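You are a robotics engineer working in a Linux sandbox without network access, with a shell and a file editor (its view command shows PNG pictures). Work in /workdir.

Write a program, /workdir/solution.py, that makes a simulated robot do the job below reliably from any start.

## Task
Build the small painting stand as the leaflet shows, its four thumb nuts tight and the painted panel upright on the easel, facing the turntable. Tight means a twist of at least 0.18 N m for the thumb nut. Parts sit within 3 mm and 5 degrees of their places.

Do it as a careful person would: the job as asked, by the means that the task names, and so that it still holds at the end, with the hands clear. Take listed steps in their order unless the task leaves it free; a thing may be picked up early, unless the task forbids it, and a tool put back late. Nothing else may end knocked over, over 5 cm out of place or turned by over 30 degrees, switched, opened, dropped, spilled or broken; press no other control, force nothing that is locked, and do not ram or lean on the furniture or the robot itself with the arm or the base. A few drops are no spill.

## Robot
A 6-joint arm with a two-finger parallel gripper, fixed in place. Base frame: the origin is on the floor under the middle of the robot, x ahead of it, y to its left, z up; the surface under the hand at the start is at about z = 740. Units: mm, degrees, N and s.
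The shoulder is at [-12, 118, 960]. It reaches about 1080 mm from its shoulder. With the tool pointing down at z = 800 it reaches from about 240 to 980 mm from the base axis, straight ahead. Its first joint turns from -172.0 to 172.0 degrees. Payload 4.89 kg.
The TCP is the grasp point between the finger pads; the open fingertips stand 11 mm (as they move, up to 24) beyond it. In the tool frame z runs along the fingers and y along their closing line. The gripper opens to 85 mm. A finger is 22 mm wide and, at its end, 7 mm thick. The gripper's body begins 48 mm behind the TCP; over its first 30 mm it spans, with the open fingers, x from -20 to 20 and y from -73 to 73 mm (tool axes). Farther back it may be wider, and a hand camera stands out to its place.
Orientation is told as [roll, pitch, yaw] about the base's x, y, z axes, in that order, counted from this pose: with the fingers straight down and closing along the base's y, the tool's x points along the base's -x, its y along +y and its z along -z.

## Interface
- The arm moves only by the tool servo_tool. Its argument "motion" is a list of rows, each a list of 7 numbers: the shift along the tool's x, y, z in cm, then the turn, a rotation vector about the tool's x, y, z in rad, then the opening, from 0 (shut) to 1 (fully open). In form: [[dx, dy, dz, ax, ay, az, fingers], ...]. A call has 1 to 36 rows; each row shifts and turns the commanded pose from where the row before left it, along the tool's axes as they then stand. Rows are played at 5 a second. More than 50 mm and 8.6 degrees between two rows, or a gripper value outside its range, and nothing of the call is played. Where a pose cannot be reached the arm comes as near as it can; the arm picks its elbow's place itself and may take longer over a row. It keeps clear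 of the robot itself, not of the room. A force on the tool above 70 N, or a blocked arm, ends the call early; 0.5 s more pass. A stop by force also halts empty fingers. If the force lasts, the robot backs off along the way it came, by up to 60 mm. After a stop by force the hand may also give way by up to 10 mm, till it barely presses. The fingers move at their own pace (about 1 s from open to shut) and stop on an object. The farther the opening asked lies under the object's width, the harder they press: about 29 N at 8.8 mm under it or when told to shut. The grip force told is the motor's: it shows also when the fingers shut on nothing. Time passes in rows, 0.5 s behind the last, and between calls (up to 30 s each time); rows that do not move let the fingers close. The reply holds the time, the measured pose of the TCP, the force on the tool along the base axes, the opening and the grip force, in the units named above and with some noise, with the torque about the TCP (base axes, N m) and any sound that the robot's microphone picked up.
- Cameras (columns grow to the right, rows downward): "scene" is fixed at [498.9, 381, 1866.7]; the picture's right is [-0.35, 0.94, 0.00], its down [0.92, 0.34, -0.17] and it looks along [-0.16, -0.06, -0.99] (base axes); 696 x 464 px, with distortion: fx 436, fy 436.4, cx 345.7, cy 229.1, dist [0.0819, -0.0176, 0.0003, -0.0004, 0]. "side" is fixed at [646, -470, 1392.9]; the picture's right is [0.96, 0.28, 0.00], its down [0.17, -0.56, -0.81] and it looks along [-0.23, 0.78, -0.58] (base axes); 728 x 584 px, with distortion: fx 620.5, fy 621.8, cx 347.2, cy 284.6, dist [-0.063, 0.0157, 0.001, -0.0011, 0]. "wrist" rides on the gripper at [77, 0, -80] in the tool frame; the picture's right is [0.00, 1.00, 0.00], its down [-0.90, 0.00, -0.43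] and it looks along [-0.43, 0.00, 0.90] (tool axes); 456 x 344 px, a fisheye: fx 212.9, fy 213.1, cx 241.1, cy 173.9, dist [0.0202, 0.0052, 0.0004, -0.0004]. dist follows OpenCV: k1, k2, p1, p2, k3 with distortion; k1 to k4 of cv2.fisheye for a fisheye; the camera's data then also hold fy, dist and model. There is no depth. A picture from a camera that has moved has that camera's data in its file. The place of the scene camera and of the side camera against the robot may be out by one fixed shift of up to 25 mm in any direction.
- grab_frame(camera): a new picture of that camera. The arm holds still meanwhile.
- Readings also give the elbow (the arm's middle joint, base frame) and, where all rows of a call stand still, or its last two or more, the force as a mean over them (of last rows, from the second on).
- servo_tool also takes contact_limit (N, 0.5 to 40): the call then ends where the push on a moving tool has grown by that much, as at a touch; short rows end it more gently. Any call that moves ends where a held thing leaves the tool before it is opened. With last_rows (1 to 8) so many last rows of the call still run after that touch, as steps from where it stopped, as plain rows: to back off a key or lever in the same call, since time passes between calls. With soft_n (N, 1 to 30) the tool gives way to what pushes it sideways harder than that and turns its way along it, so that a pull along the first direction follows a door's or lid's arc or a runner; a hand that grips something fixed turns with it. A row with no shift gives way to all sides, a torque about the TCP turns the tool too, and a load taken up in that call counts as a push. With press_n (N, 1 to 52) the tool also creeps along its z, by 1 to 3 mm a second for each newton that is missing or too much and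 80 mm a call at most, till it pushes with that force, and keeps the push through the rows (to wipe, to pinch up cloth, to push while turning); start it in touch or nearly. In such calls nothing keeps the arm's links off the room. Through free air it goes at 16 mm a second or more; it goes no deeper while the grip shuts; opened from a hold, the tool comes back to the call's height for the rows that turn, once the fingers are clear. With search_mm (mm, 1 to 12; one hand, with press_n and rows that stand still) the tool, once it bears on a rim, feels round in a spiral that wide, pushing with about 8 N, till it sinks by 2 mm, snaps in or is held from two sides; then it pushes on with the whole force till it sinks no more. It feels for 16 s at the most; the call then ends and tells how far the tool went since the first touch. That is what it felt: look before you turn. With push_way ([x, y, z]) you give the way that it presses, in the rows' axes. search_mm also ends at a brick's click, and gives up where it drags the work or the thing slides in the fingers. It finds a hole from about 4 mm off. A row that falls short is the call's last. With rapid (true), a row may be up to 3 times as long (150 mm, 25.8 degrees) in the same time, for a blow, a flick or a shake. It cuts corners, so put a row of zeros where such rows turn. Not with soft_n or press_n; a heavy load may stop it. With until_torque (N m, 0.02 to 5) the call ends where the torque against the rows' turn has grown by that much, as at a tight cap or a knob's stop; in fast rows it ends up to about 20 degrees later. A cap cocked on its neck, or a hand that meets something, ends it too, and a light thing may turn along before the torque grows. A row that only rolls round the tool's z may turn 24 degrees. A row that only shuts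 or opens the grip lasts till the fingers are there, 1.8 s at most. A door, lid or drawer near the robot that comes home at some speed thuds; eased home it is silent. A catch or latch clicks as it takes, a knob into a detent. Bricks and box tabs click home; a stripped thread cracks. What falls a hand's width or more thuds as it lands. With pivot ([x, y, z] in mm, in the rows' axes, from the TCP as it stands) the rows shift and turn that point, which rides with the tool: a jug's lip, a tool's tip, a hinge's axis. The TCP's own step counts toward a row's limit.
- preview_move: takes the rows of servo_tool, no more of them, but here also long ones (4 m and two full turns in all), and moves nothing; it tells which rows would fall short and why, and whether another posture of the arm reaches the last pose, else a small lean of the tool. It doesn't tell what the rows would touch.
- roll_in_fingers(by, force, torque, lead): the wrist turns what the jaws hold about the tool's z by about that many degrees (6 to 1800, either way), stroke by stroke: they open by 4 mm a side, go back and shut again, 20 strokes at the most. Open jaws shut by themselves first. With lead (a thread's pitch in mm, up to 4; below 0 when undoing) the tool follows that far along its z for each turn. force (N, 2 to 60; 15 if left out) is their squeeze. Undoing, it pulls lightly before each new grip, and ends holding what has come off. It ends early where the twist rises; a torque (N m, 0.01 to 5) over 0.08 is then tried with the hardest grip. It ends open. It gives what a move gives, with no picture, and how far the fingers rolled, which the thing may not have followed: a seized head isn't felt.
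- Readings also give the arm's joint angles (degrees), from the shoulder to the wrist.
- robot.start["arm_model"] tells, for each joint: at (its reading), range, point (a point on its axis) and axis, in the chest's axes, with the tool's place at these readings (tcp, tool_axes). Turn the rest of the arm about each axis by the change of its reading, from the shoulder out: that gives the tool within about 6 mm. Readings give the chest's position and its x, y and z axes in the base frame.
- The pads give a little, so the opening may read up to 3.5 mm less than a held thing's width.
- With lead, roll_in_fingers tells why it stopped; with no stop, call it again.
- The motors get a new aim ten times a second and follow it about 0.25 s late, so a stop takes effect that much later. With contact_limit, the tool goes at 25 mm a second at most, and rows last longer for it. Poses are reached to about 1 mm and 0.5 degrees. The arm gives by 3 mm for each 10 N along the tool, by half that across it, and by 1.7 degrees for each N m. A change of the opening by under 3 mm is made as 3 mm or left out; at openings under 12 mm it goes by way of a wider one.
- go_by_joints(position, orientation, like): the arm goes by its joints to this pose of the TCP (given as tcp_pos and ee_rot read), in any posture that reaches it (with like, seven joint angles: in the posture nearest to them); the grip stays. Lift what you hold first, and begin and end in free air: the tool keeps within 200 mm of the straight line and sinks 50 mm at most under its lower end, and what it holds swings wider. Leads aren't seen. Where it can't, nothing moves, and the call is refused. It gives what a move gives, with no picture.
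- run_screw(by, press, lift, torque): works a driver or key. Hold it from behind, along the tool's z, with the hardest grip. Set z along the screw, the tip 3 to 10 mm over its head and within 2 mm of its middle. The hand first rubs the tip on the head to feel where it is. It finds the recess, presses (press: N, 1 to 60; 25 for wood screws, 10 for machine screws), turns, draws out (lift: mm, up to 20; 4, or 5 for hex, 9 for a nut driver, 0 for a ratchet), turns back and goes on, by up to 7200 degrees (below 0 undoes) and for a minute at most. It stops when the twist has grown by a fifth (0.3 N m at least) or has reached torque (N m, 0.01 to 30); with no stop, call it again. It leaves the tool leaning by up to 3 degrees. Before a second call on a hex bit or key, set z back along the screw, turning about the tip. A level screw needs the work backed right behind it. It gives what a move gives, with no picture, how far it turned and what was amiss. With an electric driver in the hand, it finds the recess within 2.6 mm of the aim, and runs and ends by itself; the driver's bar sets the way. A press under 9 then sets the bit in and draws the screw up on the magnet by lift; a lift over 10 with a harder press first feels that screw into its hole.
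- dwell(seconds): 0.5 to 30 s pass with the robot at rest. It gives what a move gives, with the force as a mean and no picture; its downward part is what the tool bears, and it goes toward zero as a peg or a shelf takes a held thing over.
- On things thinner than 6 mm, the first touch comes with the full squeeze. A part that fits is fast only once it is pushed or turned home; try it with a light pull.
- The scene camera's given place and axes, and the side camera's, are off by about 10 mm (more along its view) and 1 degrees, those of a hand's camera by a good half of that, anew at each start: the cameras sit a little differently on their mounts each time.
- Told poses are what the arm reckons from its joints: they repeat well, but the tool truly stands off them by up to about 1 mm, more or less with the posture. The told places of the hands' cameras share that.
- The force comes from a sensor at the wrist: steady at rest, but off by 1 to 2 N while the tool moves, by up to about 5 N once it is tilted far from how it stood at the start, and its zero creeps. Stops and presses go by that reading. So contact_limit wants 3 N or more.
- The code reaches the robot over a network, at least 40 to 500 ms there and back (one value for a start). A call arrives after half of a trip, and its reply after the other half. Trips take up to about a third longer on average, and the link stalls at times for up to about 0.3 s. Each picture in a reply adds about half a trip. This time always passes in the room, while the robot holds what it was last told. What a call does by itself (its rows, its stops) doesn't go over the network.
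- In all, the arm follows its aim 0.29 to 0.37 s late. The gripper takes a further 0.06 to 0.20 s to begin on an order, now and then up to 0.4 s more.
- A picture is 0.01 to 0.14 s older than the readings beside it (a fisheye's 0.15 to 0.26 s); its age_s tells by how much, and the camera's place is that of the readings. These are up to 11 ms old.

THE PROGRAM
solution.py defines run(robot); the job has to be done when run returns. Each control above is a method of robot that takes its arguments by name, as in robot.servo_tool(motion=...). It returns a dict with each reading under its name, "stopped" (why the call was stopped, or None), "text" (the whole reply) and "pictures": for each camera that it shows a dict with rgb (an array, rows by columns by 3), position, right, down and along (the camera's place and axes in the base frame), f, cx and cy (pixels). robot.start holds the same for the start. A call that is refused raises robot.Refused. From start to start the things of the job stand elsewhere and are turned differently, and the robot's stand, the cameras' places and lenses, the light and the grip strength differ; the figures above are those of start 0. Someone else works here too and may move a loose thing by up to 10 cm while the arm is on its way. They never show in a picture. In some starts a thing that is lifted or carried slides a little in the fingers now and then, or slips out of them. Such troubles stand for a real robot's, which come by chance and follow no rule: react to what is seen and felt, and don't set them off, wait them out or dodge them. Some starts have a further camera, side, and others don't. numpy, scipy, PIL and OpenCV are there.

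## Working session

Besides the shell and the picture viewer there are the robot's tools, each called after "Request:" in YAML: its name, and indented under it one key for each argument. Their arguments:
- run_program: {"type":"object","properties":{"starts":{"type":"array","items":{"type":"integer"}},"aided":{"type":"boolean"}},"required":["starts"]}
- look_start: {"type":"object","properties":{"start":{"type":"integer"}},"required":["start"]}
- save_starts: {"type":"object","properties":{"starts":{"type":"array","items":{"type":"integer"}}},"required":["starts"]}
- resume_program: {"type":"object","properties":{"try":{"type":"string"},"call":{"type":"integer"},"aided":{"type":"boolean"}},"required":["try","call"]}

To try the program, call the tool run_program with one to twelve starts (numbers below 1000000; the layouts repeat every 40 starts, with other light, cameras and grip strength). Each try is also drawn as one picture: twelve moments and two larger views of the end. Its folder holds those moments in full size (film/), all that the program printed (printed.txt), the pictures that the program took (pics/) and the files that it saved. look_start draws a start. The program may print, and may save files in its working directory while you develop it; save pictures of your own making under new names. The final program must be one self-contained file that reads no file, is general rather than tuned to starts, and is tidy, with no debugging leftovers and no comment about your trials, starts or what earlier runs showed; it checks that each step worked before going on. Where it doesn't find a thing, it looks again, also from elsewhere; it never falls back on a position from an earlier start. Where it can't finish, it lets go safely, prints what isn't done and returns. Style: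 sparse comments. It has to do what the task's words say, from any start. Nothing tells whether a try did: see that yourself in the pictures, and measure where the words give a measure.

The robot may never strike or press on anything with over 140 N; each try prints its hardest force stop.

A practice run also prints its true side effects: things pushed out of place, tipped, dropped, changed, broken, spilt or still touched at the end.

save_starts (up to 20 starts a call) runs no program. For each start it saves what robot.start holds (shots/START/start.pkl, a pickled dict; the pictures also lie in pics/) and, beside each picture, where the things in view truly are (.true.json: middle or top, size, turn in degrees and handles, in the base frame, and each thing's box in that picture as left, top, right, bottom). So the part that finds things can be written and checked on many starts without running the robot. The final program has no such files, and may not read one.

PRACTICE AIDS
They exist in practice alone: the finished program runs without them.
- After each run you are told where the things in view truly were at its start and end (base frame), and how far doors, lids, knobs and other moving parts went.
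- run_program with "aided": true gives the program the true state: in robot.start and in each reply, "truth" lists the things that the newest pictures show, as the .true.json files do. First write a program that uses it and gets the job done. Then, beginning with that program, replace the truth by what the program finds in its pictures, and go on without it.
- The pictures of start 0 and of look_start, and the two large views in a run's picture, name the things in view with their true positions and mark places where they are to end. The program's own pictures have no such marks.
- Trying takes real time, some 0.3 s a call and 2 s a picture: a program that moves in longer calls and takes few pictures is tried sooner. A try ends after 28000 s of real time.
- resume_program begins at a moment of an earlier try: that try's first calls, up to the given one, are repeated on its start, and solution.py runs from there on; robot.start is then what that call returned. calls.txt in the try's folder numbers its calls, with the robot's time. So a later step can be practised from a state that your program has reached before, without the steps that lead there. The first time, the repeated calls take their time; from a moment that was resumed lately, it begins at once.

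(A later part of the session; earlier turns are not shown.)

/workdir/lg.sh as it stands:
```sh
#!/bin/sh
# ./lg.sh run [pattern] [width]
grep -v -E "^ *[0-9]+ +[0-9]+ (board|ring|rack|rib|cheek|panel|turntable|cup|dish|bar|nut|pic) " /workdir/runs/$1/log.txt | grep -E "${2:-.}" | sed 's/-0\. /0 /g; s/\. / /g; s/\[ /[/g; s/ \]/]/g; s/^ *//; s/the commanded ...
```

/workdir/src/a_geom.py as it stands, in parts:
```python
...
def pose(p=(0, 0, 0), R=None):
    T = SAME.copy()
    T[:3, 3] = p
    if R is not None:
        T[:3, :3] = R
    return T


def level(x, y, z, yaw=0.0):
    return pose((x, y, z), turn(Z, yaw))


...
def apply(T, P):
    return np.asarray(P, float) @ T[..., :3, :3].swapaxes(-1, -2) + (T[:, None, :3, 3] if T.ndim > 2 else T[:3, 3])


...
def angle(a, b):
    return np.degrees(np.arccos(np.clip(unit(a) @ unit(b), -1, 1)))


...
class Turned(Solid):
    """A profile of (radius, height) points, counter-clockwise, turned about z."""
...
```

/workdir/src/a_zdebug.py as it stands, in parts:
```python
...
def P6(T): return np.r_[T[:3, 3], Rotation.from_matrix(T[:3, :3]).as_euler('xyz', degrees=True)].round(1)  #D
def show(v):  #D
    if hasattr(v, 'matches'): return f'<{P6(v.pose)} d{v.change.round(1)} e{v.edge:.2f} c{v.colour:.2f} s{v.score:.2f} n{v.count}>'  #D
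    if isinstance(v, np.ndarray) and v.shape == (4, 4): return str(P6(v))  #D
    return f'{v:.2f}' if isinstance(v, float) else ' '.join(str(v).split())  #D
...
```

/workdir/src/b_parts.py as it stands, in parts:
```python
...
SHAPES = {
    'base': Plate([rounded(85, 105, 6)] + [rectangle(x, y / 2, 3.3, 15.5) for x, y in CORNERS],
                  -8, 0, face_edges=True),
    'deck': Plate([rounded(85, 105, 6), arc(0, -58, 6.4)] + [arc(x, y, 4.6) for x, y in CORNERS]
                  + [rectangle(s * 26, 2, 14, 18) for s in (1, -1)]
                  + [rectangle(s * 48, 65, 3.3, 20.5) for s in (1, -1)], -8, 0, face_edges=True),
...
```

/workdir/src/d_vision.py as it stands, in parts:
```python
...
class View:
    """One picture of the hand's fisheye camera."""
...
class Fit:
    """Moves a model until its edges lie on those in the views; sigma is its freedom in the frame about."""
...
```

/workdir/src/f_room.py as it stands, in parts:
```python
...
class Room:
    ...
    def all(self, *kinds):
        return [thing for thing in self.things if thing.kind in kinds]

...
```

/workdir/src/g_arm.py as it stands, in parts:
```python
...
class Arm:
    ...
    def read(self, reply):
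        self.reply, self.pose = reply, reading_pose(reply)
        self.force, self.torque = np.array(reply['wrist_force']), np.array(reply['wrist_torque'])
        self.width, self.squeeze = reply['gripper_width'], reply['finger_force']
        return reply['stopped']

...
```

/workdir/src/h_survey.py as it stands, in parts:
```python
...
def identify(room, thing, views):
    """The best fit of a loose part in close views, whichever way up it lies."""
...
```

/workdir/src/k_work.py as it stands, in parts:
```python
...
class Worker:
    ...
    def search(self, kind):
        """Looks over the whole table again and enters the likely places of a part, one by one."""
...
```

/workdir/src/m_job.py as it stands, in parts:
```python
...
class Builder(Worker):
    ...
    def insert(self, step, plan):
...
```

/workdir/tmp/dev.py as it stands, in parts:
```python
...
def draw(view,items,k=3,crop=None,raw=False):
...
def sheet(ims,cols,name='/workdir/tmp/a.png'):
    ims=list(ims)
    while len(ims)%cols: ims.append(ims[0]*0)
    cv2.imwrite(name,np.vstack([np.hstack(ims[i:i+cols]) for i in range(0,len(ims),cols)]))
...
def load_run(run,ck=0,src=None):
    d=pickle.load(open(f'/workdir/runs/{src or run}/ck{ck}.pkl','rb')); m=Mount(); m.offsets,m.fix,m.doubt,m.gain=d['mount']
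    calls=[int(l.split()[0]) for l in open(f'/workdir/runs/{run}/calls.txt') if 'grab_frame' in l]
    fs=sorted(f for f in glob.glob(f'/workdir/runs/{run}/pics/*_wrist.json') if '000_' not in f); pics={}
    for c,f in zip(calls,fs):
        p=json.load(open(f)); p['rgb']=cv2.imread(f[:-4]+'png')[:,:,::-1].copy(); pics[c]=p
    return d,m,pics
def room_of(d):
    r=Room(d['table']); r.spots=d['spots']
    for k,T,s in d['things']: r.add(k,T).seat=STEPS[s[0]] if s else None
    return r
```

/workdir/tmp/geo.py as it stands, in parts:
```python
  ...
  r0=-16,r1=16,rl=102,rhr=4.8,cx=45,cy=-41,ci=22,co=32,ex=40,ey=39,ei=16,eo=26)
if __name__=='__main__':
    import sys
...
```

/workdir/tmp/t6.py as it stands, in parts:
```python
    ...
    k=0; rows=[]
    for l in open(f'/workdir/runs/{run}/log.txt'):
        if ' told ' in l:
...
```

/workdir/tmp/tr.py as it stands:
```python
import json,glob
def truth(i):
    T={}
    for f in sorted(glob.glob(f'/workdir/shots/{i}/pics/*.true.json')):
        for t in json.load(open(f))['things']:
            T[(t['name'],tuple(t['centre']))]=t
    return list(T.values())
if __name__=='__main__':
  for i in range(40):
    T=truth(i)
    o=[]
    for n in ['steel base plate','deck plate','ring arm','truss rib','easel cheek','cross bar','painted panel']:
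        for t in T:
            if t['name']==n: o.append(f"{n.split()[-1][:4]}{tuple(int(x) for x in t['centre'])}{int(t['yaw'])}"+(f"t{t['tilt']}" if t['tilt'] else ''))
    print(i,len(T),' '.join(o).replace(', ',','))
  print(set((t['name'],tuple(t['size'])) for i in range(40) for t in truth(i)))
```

```bash
cd /workdir && ./lg.sh 023_start27 "." 215 | sed -n '/STEP 11/,$p' | head -60
```

```text
587  1315 STEP 11 bar
591  1324 inspect bar <[564.5 282.8 750.2 -5.3 -0.1 134.9] d[0.4 -0.1 -5.7 5.1 -4.8 0] e0.95 c0.68 s0.81 n164>
594  1337 pick <[565.2 281.7 750.2 5.3 0.1 -45.2] d[0.7 -1.1 0 0 0 -0.1] e0.87 c0.84 s0.85 n127> 4.26 [0 0 34.7 180 0 180]
599  1346 grip 6.00 40.50 [-0.5 -0.5 1.1] [-0.4 0 0.3 0 0 0]
603  1356 hold <[354.9 404.9 847.9 -0.1 -0.2 128.6] d[0.3 0.2 0 0 0 -0.1] e0.94 c0.74 s0.84 n61> <[355 404.7 848.1 -0.1 0.7 128.7] d[0.2 0.2 -0.1 0 0.9 -0.1] e0.94 c0.72 s0.83 n61>
603  1356 stand deck <[426.2 461.7 784 0 0 128.6] d[0.8 0.4 -0.8 0 0 0] e0.93 c0.73 s0.83 n301>
604  1358 entry False 23.65 [-0.2 -0.2 23.6 0 -0.2 0] [0 -0.4 1.1]
605  1362 down True -0.85 [-0.4 -0.8 -0.8 -0.1 0.2 -0.1] [-0.1 -0.5 1.7] [0.1 0 0]
608  1365 stand deck <[425.9 461.8 783.8 0 0 128.7] d[0.1 0.3 -0.5 0 0 0.1] e0.89 c0.73 s0.81 n339>
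608  1365 check <[355.2 405 811.9 0.5 0.3 128.6] d[0.4 0.3 -0.2 -0.5 0.2 0] e0.88 c0.44 s0.66 n129> [-0.4 -0.6 -0.6 -0.1 0.2 -0.1]
609  1367 CK 12 cpu 119.54
609  1367 STEP 12 bar
615  1379 inspect bar <[614 497.2 739.1 0 0 -45.9] d[-0.2 0 0.2 0 0 0] e0.88 c0.61 s0.75 n275>
618  1387 pick <[614.2 496.3 739 0 0 -45.7] d[0.2 -0.9 -0.2 0 0 0.2] e0.99 c0.85 s0.92 n134> 0.41 [0 0 32.2 180 0 180]
623  1395 grip 6.00 40.90 [0.3 -0.6 0.8] [0 0.1 -0.3 -0.1 0.2 0.1]
627  1405 hold <[368.6 415.7 918.8 -0.1 -0.1 128.9] d[0.2 0.2 0 0 0 -0.1] e0.89 c0.72 s0.81 n60> <[368.5 415.7 918.5 -0.1 -0.6 128.9] d[0.2 0.3 0.3 0 -0.4 -0.1] e0.88 c0.73 s0.81 n60>
627  1405 stand deck <[426.1 462 784 0 0 128.7] d[0.2 0.4 -0.1 0 0 0.1] e0.93 c0.74 s0.84 n326>
628  1407 entry False 23.92 [-0.2 0.4 23.9 -0.1 -0.1 0.1] [0.1 -0.7 1.1]
629  1411 down True -0.28 [-0.5 0.1 -0.3 -0.1 0 0.1] [-0.1 -0.4 2] [0 0 0.]
632  1414 stand deck <[426.1 461.8 783.8 0 0 128.6] d[0.2 0 -0.2 0 0 -0.1] e0.91 c0.71 s0.81 n325>
632  1414 check <[369.6 416.5 884.2 0.3 0.1 128.8] d[0.3 0 0.2 -0.3 0.2 0.2] e0.92 c0.44 s0.68 n131> [-0.5 0.1 -0.2 -0.1 0 0.1]
633  1416 CK 13 cpu 124.76
633  1416 STEP 13 cup
639  1428 inspect cup <[753.1 426.1 739.2 0 0 0] d[0 0 0 0 0 -0.] e0.78 c0.48 s0.63 n325>
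642  1434 pick <[753.1 426.1 739.3 0 0 120] d[0 0 0.1 0 0 0] e0.84 c0.51 s0.67 n155> 0.01 [0 0 53 180 0 90.]
647  1442 grip 49.70 41.00 [0.5 -0.6 1] [0.1 -0.1 -0.2 0 -0.2 -0.1]
651  1449 hold <[384.2 577 804.5 -0.3 0 143.9] d[0 0.1 0 0 -0.1 0] e0.91 c0.31 s0.61 n97> <[385.2 578.4 804.3 -3 -0.3 143.9] d[0.1 -0.1 0.3 -0.3 -2.9 0] e0.57 c0.33 s0.45 n106>
651  1449 hold again <[384.3 577 804.7 -0.4 0.1 143.9] d[0.5 0.1 -4.1 0.1 -6.2 0] e0.91 c0.30 s0.61 n97>
651  1449 stand deck <[426.4 461.9 783.4 0 0 128.6] d[0.3 0 -0.5 0 0 0] e0.94 c0.89 s0.91 n250>
652  1452 entry False 29.87 [0.2 0 29.9 -0.2 0 0.1] [0.4 -0.7 1.1]
653  1457 down True -0.13 [-0.3 0 -0.1 -0.2 0 0.1] [0 -0.1 1.8] [0 0 0.]
656  1460 stand deck <[426.2 461.7 782.9 0 0 128.6] d[0 -0.2 -0.7 0 0 0] e0.93 c0.84 s0.89 n273>
656  1460 check <[384.9 576.8 762.3 -0.8 0.3 128.7] d[0.4 0.2 -1 0.3 -0.8 0] e0.89 c0.54 s0.72 n107> [-0.2 -0.2 0.2 -0.2 0 15.1]
657  1461 CK 14 cpu 128.64
657  1461 STEP 14 dish
663  1471 inspect dish <[294.2 827.3 765.4 176.9 4.6 -1.3] d[0 -0.8 2.3 0.1 6.3 -0.1] e0.62 c0.48 s0.43 n248>
665  1476 inspect dish <[294.5 828 737.4 6 -5.4 -0.4] d[0.7 0.6 -1.8 4.6 -4.7 0] e0.56 c0.47 s0.42 n356>
667  1486 inspect dish <[293.3 827.3 737.6 0 0 -0.2] d[0 0.3 -0.1 0 0 0] e0.51 c0.42 s0.45 n474>
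667  1486 TROUBLE Trouble('there is no clear way')
669  1494 TROUBLE Trouble('there is no clear way')
687  1518 candidate dish <[293.4 829.3 762.3 177.5 1 -0.5] d[2.3 -9.9 3.3 -2.4 1 -0.4] e0.50 c0.65 s0.53 n415>
691  1533 inspect dish <[292.9 826.3 739.1 0 0 0] d[-0.4 -0.4 1 0 0 0] e0.63 c0.38 s0.50 n242>
693  1538 inspect dish <[294.3 827.4 737.3 2.1 -4.7 0] d[0.3 0.2 -0.8 0.1 -3 0] e0.57 c0.47 s0.45 n362>
696  1551 inspect dish <[294.1 827.4 737.6 2.6 -4.5 -0.3] d[0 0 0 0.4 -0.3 0] e0.54 c0.50 s0.46 n484>
696  1551 TROUBLE Trouble('there is no clear way')
714  1577 candidate dish <[293.3 825.1 738.8 2.4 -1.2 0.2] d[4.8 16 -1.2 2.4 -1.2 0.3] e0.55 c0.39 s0.47 n432>
718  1593 inspect dish <[292.8 826.4 739.1 0 0 0.5] d[-0.2 0 0.2 0 0 0] e0.64 c0.39 s0.52 n242>
720  1598 inspect dish <[294.2 826.9 737.6 0 0 0.5] d[0.3 0.1 -0.1 0 0 0] e0.50 c0.49 s0.48 n364>
724  1611 inspect dish <[293.3 827.1 737.8 0 0 0] d[0 0.2 0.2 0 0 0] e0.50 c0.50 s0.49 n484>
724  1611 TROUBLE Trouble('there is no clear way')
742  1638 candidate dish <[292.9 829.6 762.3 176.7 0.1 0] d[-3 -9.7 3.3 -3.3 0.1 0] e0.50 c0.65 s0.53 n413>
746  1654 inspect dish <[294.2 827.4 737.3 2.8 -4.4 -0.1] d[0.6 0.6 -1.7 1.2 -4.2 0] e0.61 c0.41 s0.44 n240>
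748  1658 inspect dish <[294.6 827.4 737 2.3 -4.9 -0.7] d[0 0 0 -0.2 -0.2 0] e0.56 c0.48 s0.43 n363>
751  1671 inspect dish <[294.1 827.4 737.4 2.7 -4.4 -0.5] d[0 0 0 0.4 0.2 0] e0.55 c0.51 s0.46 n484>
751  1671 TROUBLE Trouble('there is no clear way')
753  1678 GIVE UP there is no clear way
```

```bash
cd /workdir && cat > tmp/t22.py <<'E'
exec(open('/workdir/tmp/dev.py').read())
d,m,pics=load_run('023_start27',14)
r=room_of(d); T=level(294,826,739.3)
ims=[]
for c in (661,663,665,667,720,724):
    v=View(pics[c],m,85)
    ims.append(draw(v,[('dish',T)],5,(440,400),raw=True)); 
    if c in (661,665,667): ims.append(draw(v,[('dish',T)],5,(440,400)))
sheet(ims[:9],3)
E
python3 tmp/t22.py; python3 - <<'E'
import sys; sys.path.insert(0,'/workdir/tmp')
from tr import truth
for i in (27,1,3,0,7):
  print([(t['name'],t['size']) for t in truth(i) if t['name'] in ('palette dish','small turntable','rinse cup','easel cheek','painted panel')])
E
```

```text
[('easel cheek', [6.0, 80.0, 132.0]), ('easel cheek', [6.0, 80.0, 132.0]), ('small turntable', [54.0, 54.0, 20.0]), ('rinse cup', [50.0, 50.0, 52.0]), ('palette dish', [52.0, 52.0, 19.0]), ('painted panel', [127.0, 4.0, 178.0])]
[('easel cheek', [6.0, 80.0, 132.0]), ('easel cheek', [6.0, 80.0, 132.0]), ('small turntable', [54.0, 54.0, 20.0]), ('rinse cup', [50.0, 50.0, 52.0]), ('palette dish', [52.0, 52.0, 19.0]), ('painted panel', [127.0, 4.0, 178.0])]
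[('easel cheek', [6.0, 80.0, 132.0]), ('easel cheek', [6.0, 80.0, 132.0]), ('small turntable', [54.0, 54.0, 20.0]), ('rinse cup', [50.0, 50.0, 52.0]), ('palette dish', [52.0, 52.0, 19.0]), ('painted panel', [127.0, 4.0, 178.0])]
[('easel cheek', [6.0, 80.0, 132.0]), ('easel cheek', [6.0, 80.0, 132.0]), ('small turntable', [54.0, 54.0, 20.0]), ('rinse cup', [50.0, 50.0, 52.0]), ('palette dish', [52.0, 52.0, 19.0]), ('painted panel', [127.0, 4.0, 178.0])]
[('easel cheek', [6.0, 80.0, 132.0]), ('easel cheek', [6.0, 80.0, 132.0]), ('small turntable', [54.0, 54.0, 20.0]), ('rinse cup', [50.0, 50.0, 52.0]), ('palette dish', [52.0, 52.0, 19.0]), ('painted panel', [127.0, 4.0, 178.0])]
```

View /workdir/tmp/a.png

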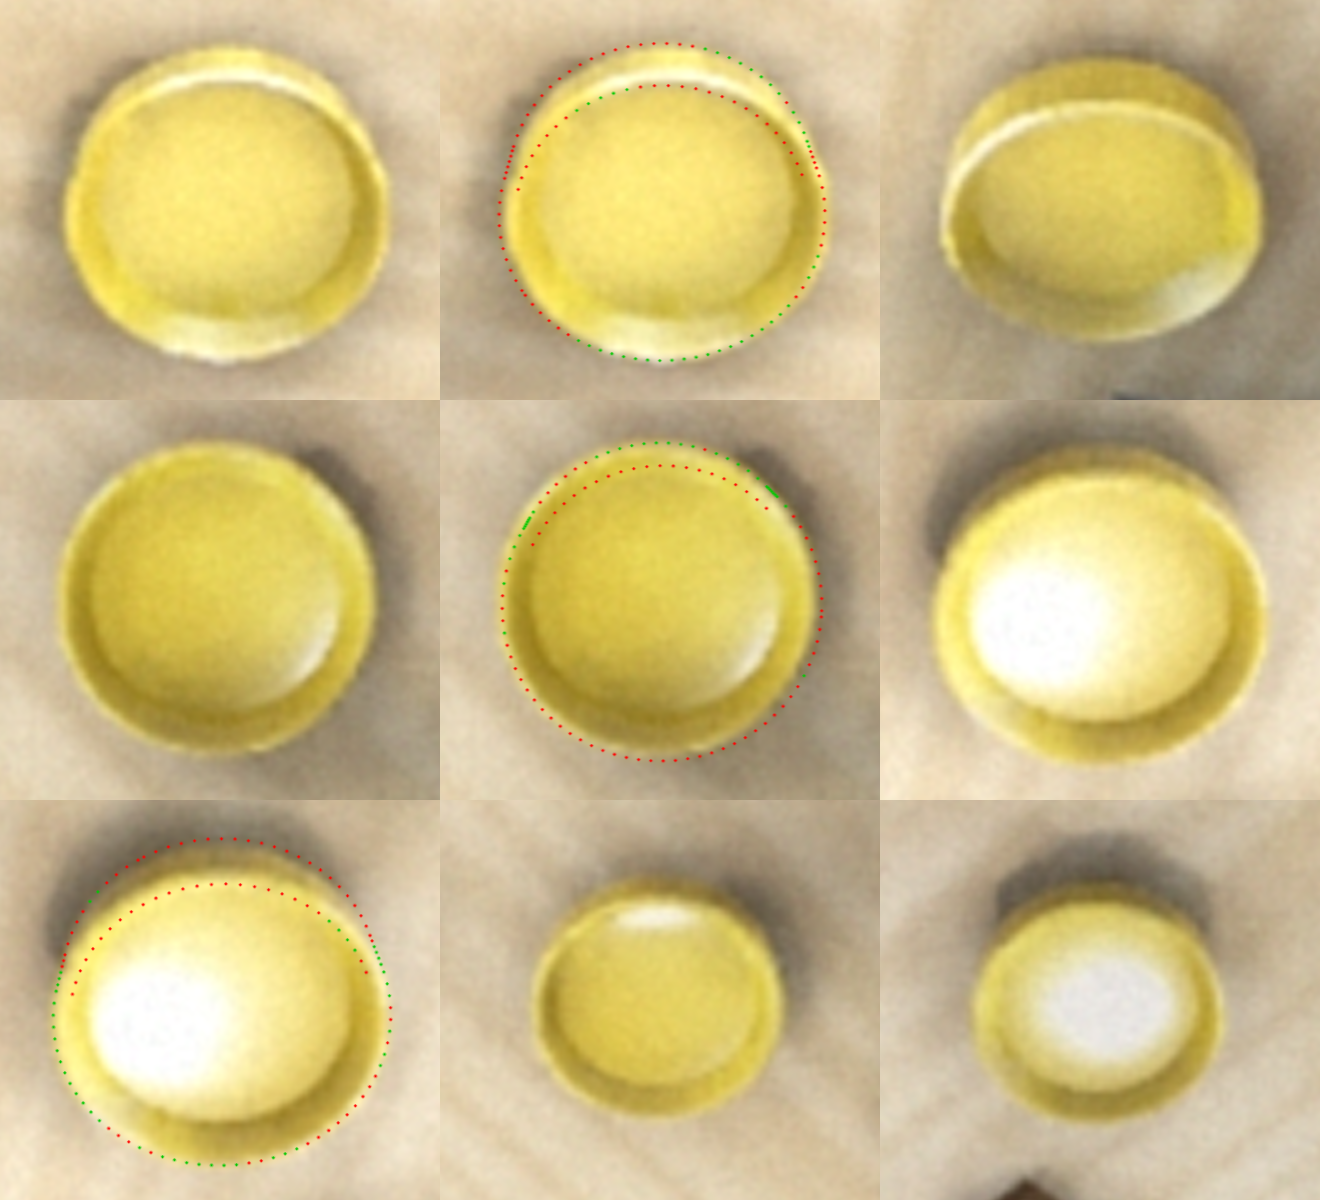

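```bash
cd /workdir && for s in 1 3; do ./lg.sh 023_start$s "." 150 | sed -n '/STEP 13/,$p' | grep -E "inspect|hold|check|down|search" | head -12; done; cat > tmp/t23.py <<'E'
exec(open('/workdir/tmp/dev.py').read())
import re
from scipy.optimize import minimize
def groups(run,kind,ck):
    d,m,pics=load_run(run,ck); cs=sorted(pics); out={}
    for l in open(f'/workdir/runs/{run}/log.txt'):
        if f'inspect {kind} <' in l:
            c=int(l.split()[0]); v=[float(x) for x in re.search(r'<\[(.*?)\]',l).group(1).split()]
            key=(round(v[0]/30),round(v[1]/30)); i=cs.index(c)
            T=pose(v[:3],Rotation.from_euler('xyz',v[3:],degrees=True).as_matrix())
            g=out.setdefault(key,[T,set()]); g[1]|={cs[i-1],c}
            if T[2,2]>g[0][2,2]: g[0]=T
    return [(T,[View(pics[c],m,85) for c in sorted(cc)[:8]]) for T,cc in out.values()]
if __name__=='__main__':
  G=groups('023_start27','dish',14)+groups('023_start1','dish',14)
  def test(rb,zb,rt,ri,pr=False):
    SHAPES['dish']=Turned([(0,0),(13,0),(15,2),(15,zb),(rb,zb),(rt,19),(ri,19),(rb-2,9),(0,9)])
    r=[]
    for T,vs in G:
        f=Fit('dish',level(T[0,3],T[1,3],739.5),vs,(5,5,2,.01,.01,.01),(3,2,1.5,1.5)); r.append(f.edge)
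        if pr: print(show(f))
    return np.mean(r)
  res=[(test(rb,zb,rt,rt-w),rb,zb,rt,w) for rb in (22,23,24,25) for zb in (6,) for rt in (25.4,25.7,26) for w in (0.8,1.5,2.2)]
  for r in sorted(res,reverse=True)[:6]: print(r)
  b=max(res); test(b[1],b[2],b[3],b[3]-b[4],True)
E
python3 tmp/t23.py
```

```text
634  1343 inspect cup <[223.5 907.1 739.4 0 0 0] d[0 0 0 0 0 -0.] e0.80 c0.46 s0.63 n325>
646  1363 hold <[300.5 519.6 804.8 0.2 -0.2 131.6] d[0.2 0.2 0 0 0 0] e0.79 c0.24 s0.52 n107> <[300.4 519.5 805.2 0.1 -0.3 131.6] d[0.4 0.2 -0.4 -0.1 
648  1370 down True -0.51 [-0.2 0.2 -0.5 0.1 0 -0.1] [-1.4 0.2 1.6] [0 -0.2 0]
651  1373 check <[301.6 519.1 763.3 -0.4 0.2 131.6] d[0.5 -0.2 -0.9 0.2 -0.4 0] e0.77 c0.48 s0.62 n101> [-0.1 0.3 -0.5 0.1 0 0]
658  1383 inspect dish <[323.2 791.9 739.1 1.3 -5.9 -0.9] d[0.2 0 0.2 0.2 -1.1 0] e0.60 c0.41 s0.48 n243>
660  1388 inspect dish <[323.3 792 739 1.4 -6.1 -0.8] d[0 0 0 0 -0.1 0] e0.60 c0.49 s0.52 n364>
662  1398 inspect dish <[323.2 792.2 739 2.5 -5.6 -0.8] d[0.1 0 0.2 0.2 -1.1 0] e0.55 c0.47 s0.49 n486>
688  1449 inspect dish <[322.4 792.2 738.6 0 0 0.1] d[-0.3 0.1 -1.3 0 0 0] e0.49 c0.39 s0.44 n242>
690  1458 inspect dish <[323.2 792.5 739.7 2.9 -4.4 -0.3] d[0.1 0.1 0.2 0.5 -0.4 0] e0.60 c0.41 s0.50 n363>
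692  1462 inspect dish <[322.5 791.9 738.7 0 0 -0.6] d[0.2 0 -0.4 0 0 0] e0.53 c0.40 s0.47 n484>
716  1508 inspect dish <[322 792.4 738.7 0 0 0] d[-0.1 0.4 -0.7 0 0 0] e0.48 c0.44 s0.46 n242>
718  1517 inspect dish <[321.9 792.2 738.7 0 0 0] d[-0.3 0.2 -1 0 0 0] e0.52 c0.42 s0.47 n363>
604  1386 inspect cup <[348.3 692.6 739.7 0 0 0] d[0 0 0 0 0 -0.] e0.81 c0.51 s0.66 n324>
616  1411 hold <[359.5 291.6 806 0.1 0.1 130.5] d[0 -0.1 0 0 -0.2 0] e0.83 c0.31 s0.57 n116> <[360.3 292.3 806.2 -2.2 -0.1 130.5] d[0.4 -0.3 -0.2 -0.2
616  1411 hold again <[359.4 291.5 806.6 -0.1 0.1 130.5] d[0.3 -0.2 -0.6 0 -6.4 0] e0.90 c0.30 s0.60 n115>
618  1419 down True -0.73 [0.4 -0.1 -0.7 0.1 0 0.1] [1.3 -0.6 1] [0.1 0.2 0]
621  1422 check <[360.3 291.7 764.6 0.6 -0.4 -64.7] d[0.1 0 -0.3 -0.1 -0.8 0] e0.85 c0.47 s0.66 n118> [-0.2 0 -0.6 0.1 0 -164.9]
628  1440 inspect dish <[273.4 876.5 769.5 155.3 18.2 -5] d[0.7 1.1 0.1 -20.3 18.5 -0.2] e0.55 c0.58 s0.53 n262>
630  1446 inspect dish <[274.4 877 769.2 152.2 20.7 -7.5] d[0 0 0 -0.3 0.7 0] e0.62 c0.59 s0.57 n378>
632  1453 inspect dish <[274.4 877 769 152.4 20.7 -7.4] d[0 0 0 0 0 0.1] e0.61 c0.57 s0.55 n500>
656  1504 inspect dish <[273.3 874.6 767.9 161.9 19.2 -3.2] d[1.3 0.9 1.7 -13.8 19.6 -0.4] e0.39 c0.40 s0.36 n255>
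658  1510 inspect dish <[275.1 876.6 768.7 154.2 24.4 -5.2] d[0.6 1 0.6 -5.5 4.4 0.2] e0.57 c0.53 s0.51 n374>
661  1523 inspect dish <[274.9 876.8 768.8 154.1 24.3 -3.8] d[0 0 0 0 -0.1 0.1] e0.55 c0.50 s0.49 n504>
685  1574 inspect dish <[265.7 867.1 746.8 -22.2 19.1 -3.8] d[-0.9 -0.7 3.5 -20.4 19 -0.1] e0.48 c0.49 s0.48 n245>
(np.float64(0.7214201038576655), 25, 6, 25.4, 0.8)
(np.float64(0.7041505908775301), 25, 6, 26, 0.8)
(np.float64(0.690848391316957), 25, 6, 25.7, 1.5)
(np.float64(0.6899002269493801), 25, 6, 25.7, 0.8)
(np.float64(0.6786311860953815), 25, 6, 26, 1.5)
(np.float64(0.6631862860698565), 25, 6, 25.4, 1.5)
<[293.9 826.8 738.5   0.    0.    0. ] d[ 0.6 -0.5 -1.   0.   0.   0. ] e0.74 c0.55 s0.65 n878>
<[322.8 791.9 739.1   0.    0.    0. ] d[ 0.4 -0.3 -0.4  0.   0.   0. ] e0.70 c0.53 s0.62 n915>
```

```bash
cd /workdir && cat > tmp/t24.py <<'E'
exec(open('/workdir/tmp/t23.py').read().split("if __name__")[0])
G=groups('023_start27','dish',14)+groups('023_start1','dish',14)
def test(kind,G,prof,pr=False):
    SHAPES[kind]=Turned(prof); r=[]
    for T,vs in G:
        f=Fit(kind,level(T[0,3],T[1,3],739.5),vs,(5,5,2,.01,.01,.01),(3,2,1.5,1.5)); r.append(f.edge)
        if pr: print(show(f))
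    return round(float(np.mean(r)),3)
P=lambda rb,zb,rt:[(0,0),(13,0),(15,2),(15,zb),(rb,zb),(rt,19),(0,19)]
res=[(test('dish',G,P(rb,zb,rt)),rb,zb,rt) for rb in (24,24.5,25,25.5,26) for zb in (6,7) for rt in (25.2,25.6,26)]
print(sorted(res,reverse=True)[:6]); test('dish',G,P(*max(res)[1:]),True)
G2=groups('023_start27','cup',14)+groups('023_start1','cup',14)+groups('023_start3','cup',14)
Q=lambda rt,rl:[(0,0),(rl-3,0),(rl,4),(rl,26),(rt,26),(rt,52),(0,52)]
res=[(test('cup',G2,Q(rt,rl)),rt,rl) for rt in (24.4,24.7,25) for rl in (20,20.5,21)]
print(sorted(res,reverse=True)[:6]); test('cup',G2,Q(*max(res)[1:]),True)
d,m,pics=load_run('023_start3',14); r=room_of(d); th=r.all('dish')[0]; print(P6(th.pose))
for cs in ((626,628),(626,628,630),(654,656),(654,656,658),(683,685)):
    vs=[View(pics[c],m,85) for c in cs]; f=identify(r,th,vs); print(show(f),apply(f.pose,SHAPES['dish'].middle),angle(f.pose[:3,2],Z))
sheet([draw(View(pics[c],m,85),[('dish',f.pose)],4,(400,360)) for c in (626,628,630,654,656,658)],3)
E
python3 tmp/t24.py
```

```text
[(0.761, 25.5, 6, 25.2), (0.756, 25.5, 7, 25.2), (0.75, 25.5, 7, 25.6), (0.743, 26, 7, 25.2), (0.729, 25, 6, 25.2), (0.727, 25.5, 6, 25.6)]
<[293.8 826.8 739.1   0.    0.   -0. ] d[ 0.5 -0.5 -0.4  0.   0.  -0. ] e0.77 c0.68 s0.73 n707>
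<[322.7 791.8 739.7   0.   -0.   -0. ] d[ 0.3 -0.4  0.2  0.  -0.  -0. ] e0.75 c0.69 s0.72 n711>
[(0.774, 24.7, 21), (0.768, 25, 21), (0.748, 25, 20.5), (0.746, 24.7, 20.5), (0.709, 25, 20), (0.709, 24.7, 20)]
<[353.1 586.1 739.5   0.   -0.    0. ] d[ 0.  0.  0.  0. -0.  0.] e0.78 c0.69 s0.73 n261>
<[753.1 426.1 739.3  -0.    0.   -0. ] d[ 0.  -0.1 -0.2 -0.   0.  -0. ] e0.74 c0.66 s0.70 n522>
<[223.6 907.  739.4   0.    0.   -0. ] d[ 0.1 -0.1 -0.1  0.   0.  -0. ] e0.81 c0.64 s0.72 n260>
<[348.3 692.6 739.8  -0.   -0.    0. ] d[-0.   0.   0.3 -0.  -0.   0. ] e0.77 c0.68 s0.72 n262>
[269.3 871.2 769.4 176.9  -0.2  -0.4]
<[265.3 866.7 748.4 -23.3  22.1  -4.6] d[  0.7  -0.4   4.4 -22.   21.7   0.2] e0.85 c0.77 s0.81 n176> [268.9  870.18 756.47] 31.68691134178983
<[274.1 874.9 769.6 159.5  20.9  -3.7] d[  1.8   0.3   8.3 -19.   21.    0. ] e0.57 c0.59 s0.54 n374> [270.74 871.81 761.25] 151.05607418613198
<[273.5 872.  766.6 169.7  25.6  -2.7] d[-0.5 -1.2  7.1 -9.1 23.3  0. ] e0.37 c0.39 s0.34 n241> [269.38 870.53 758.18] 152.50131373979863
<[270.  870.6 747.1  -5.1  -2.5   0.2] d[ 0.1  0.2  0.7 -3.1 -1.5  0. ] e0.51 c0.43 s0.46 n265> [269.63 871.47 756.59] 5.640699547702465
<[273.3 874.  768.2 164.1  19.7  -2.7] d[  0.4  -0.5   7.4 -14.7  19.1   0.1] e0.35 c0.44 s0.36 n251> [270.12 871.56 759.59] 154.86224387853198
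```

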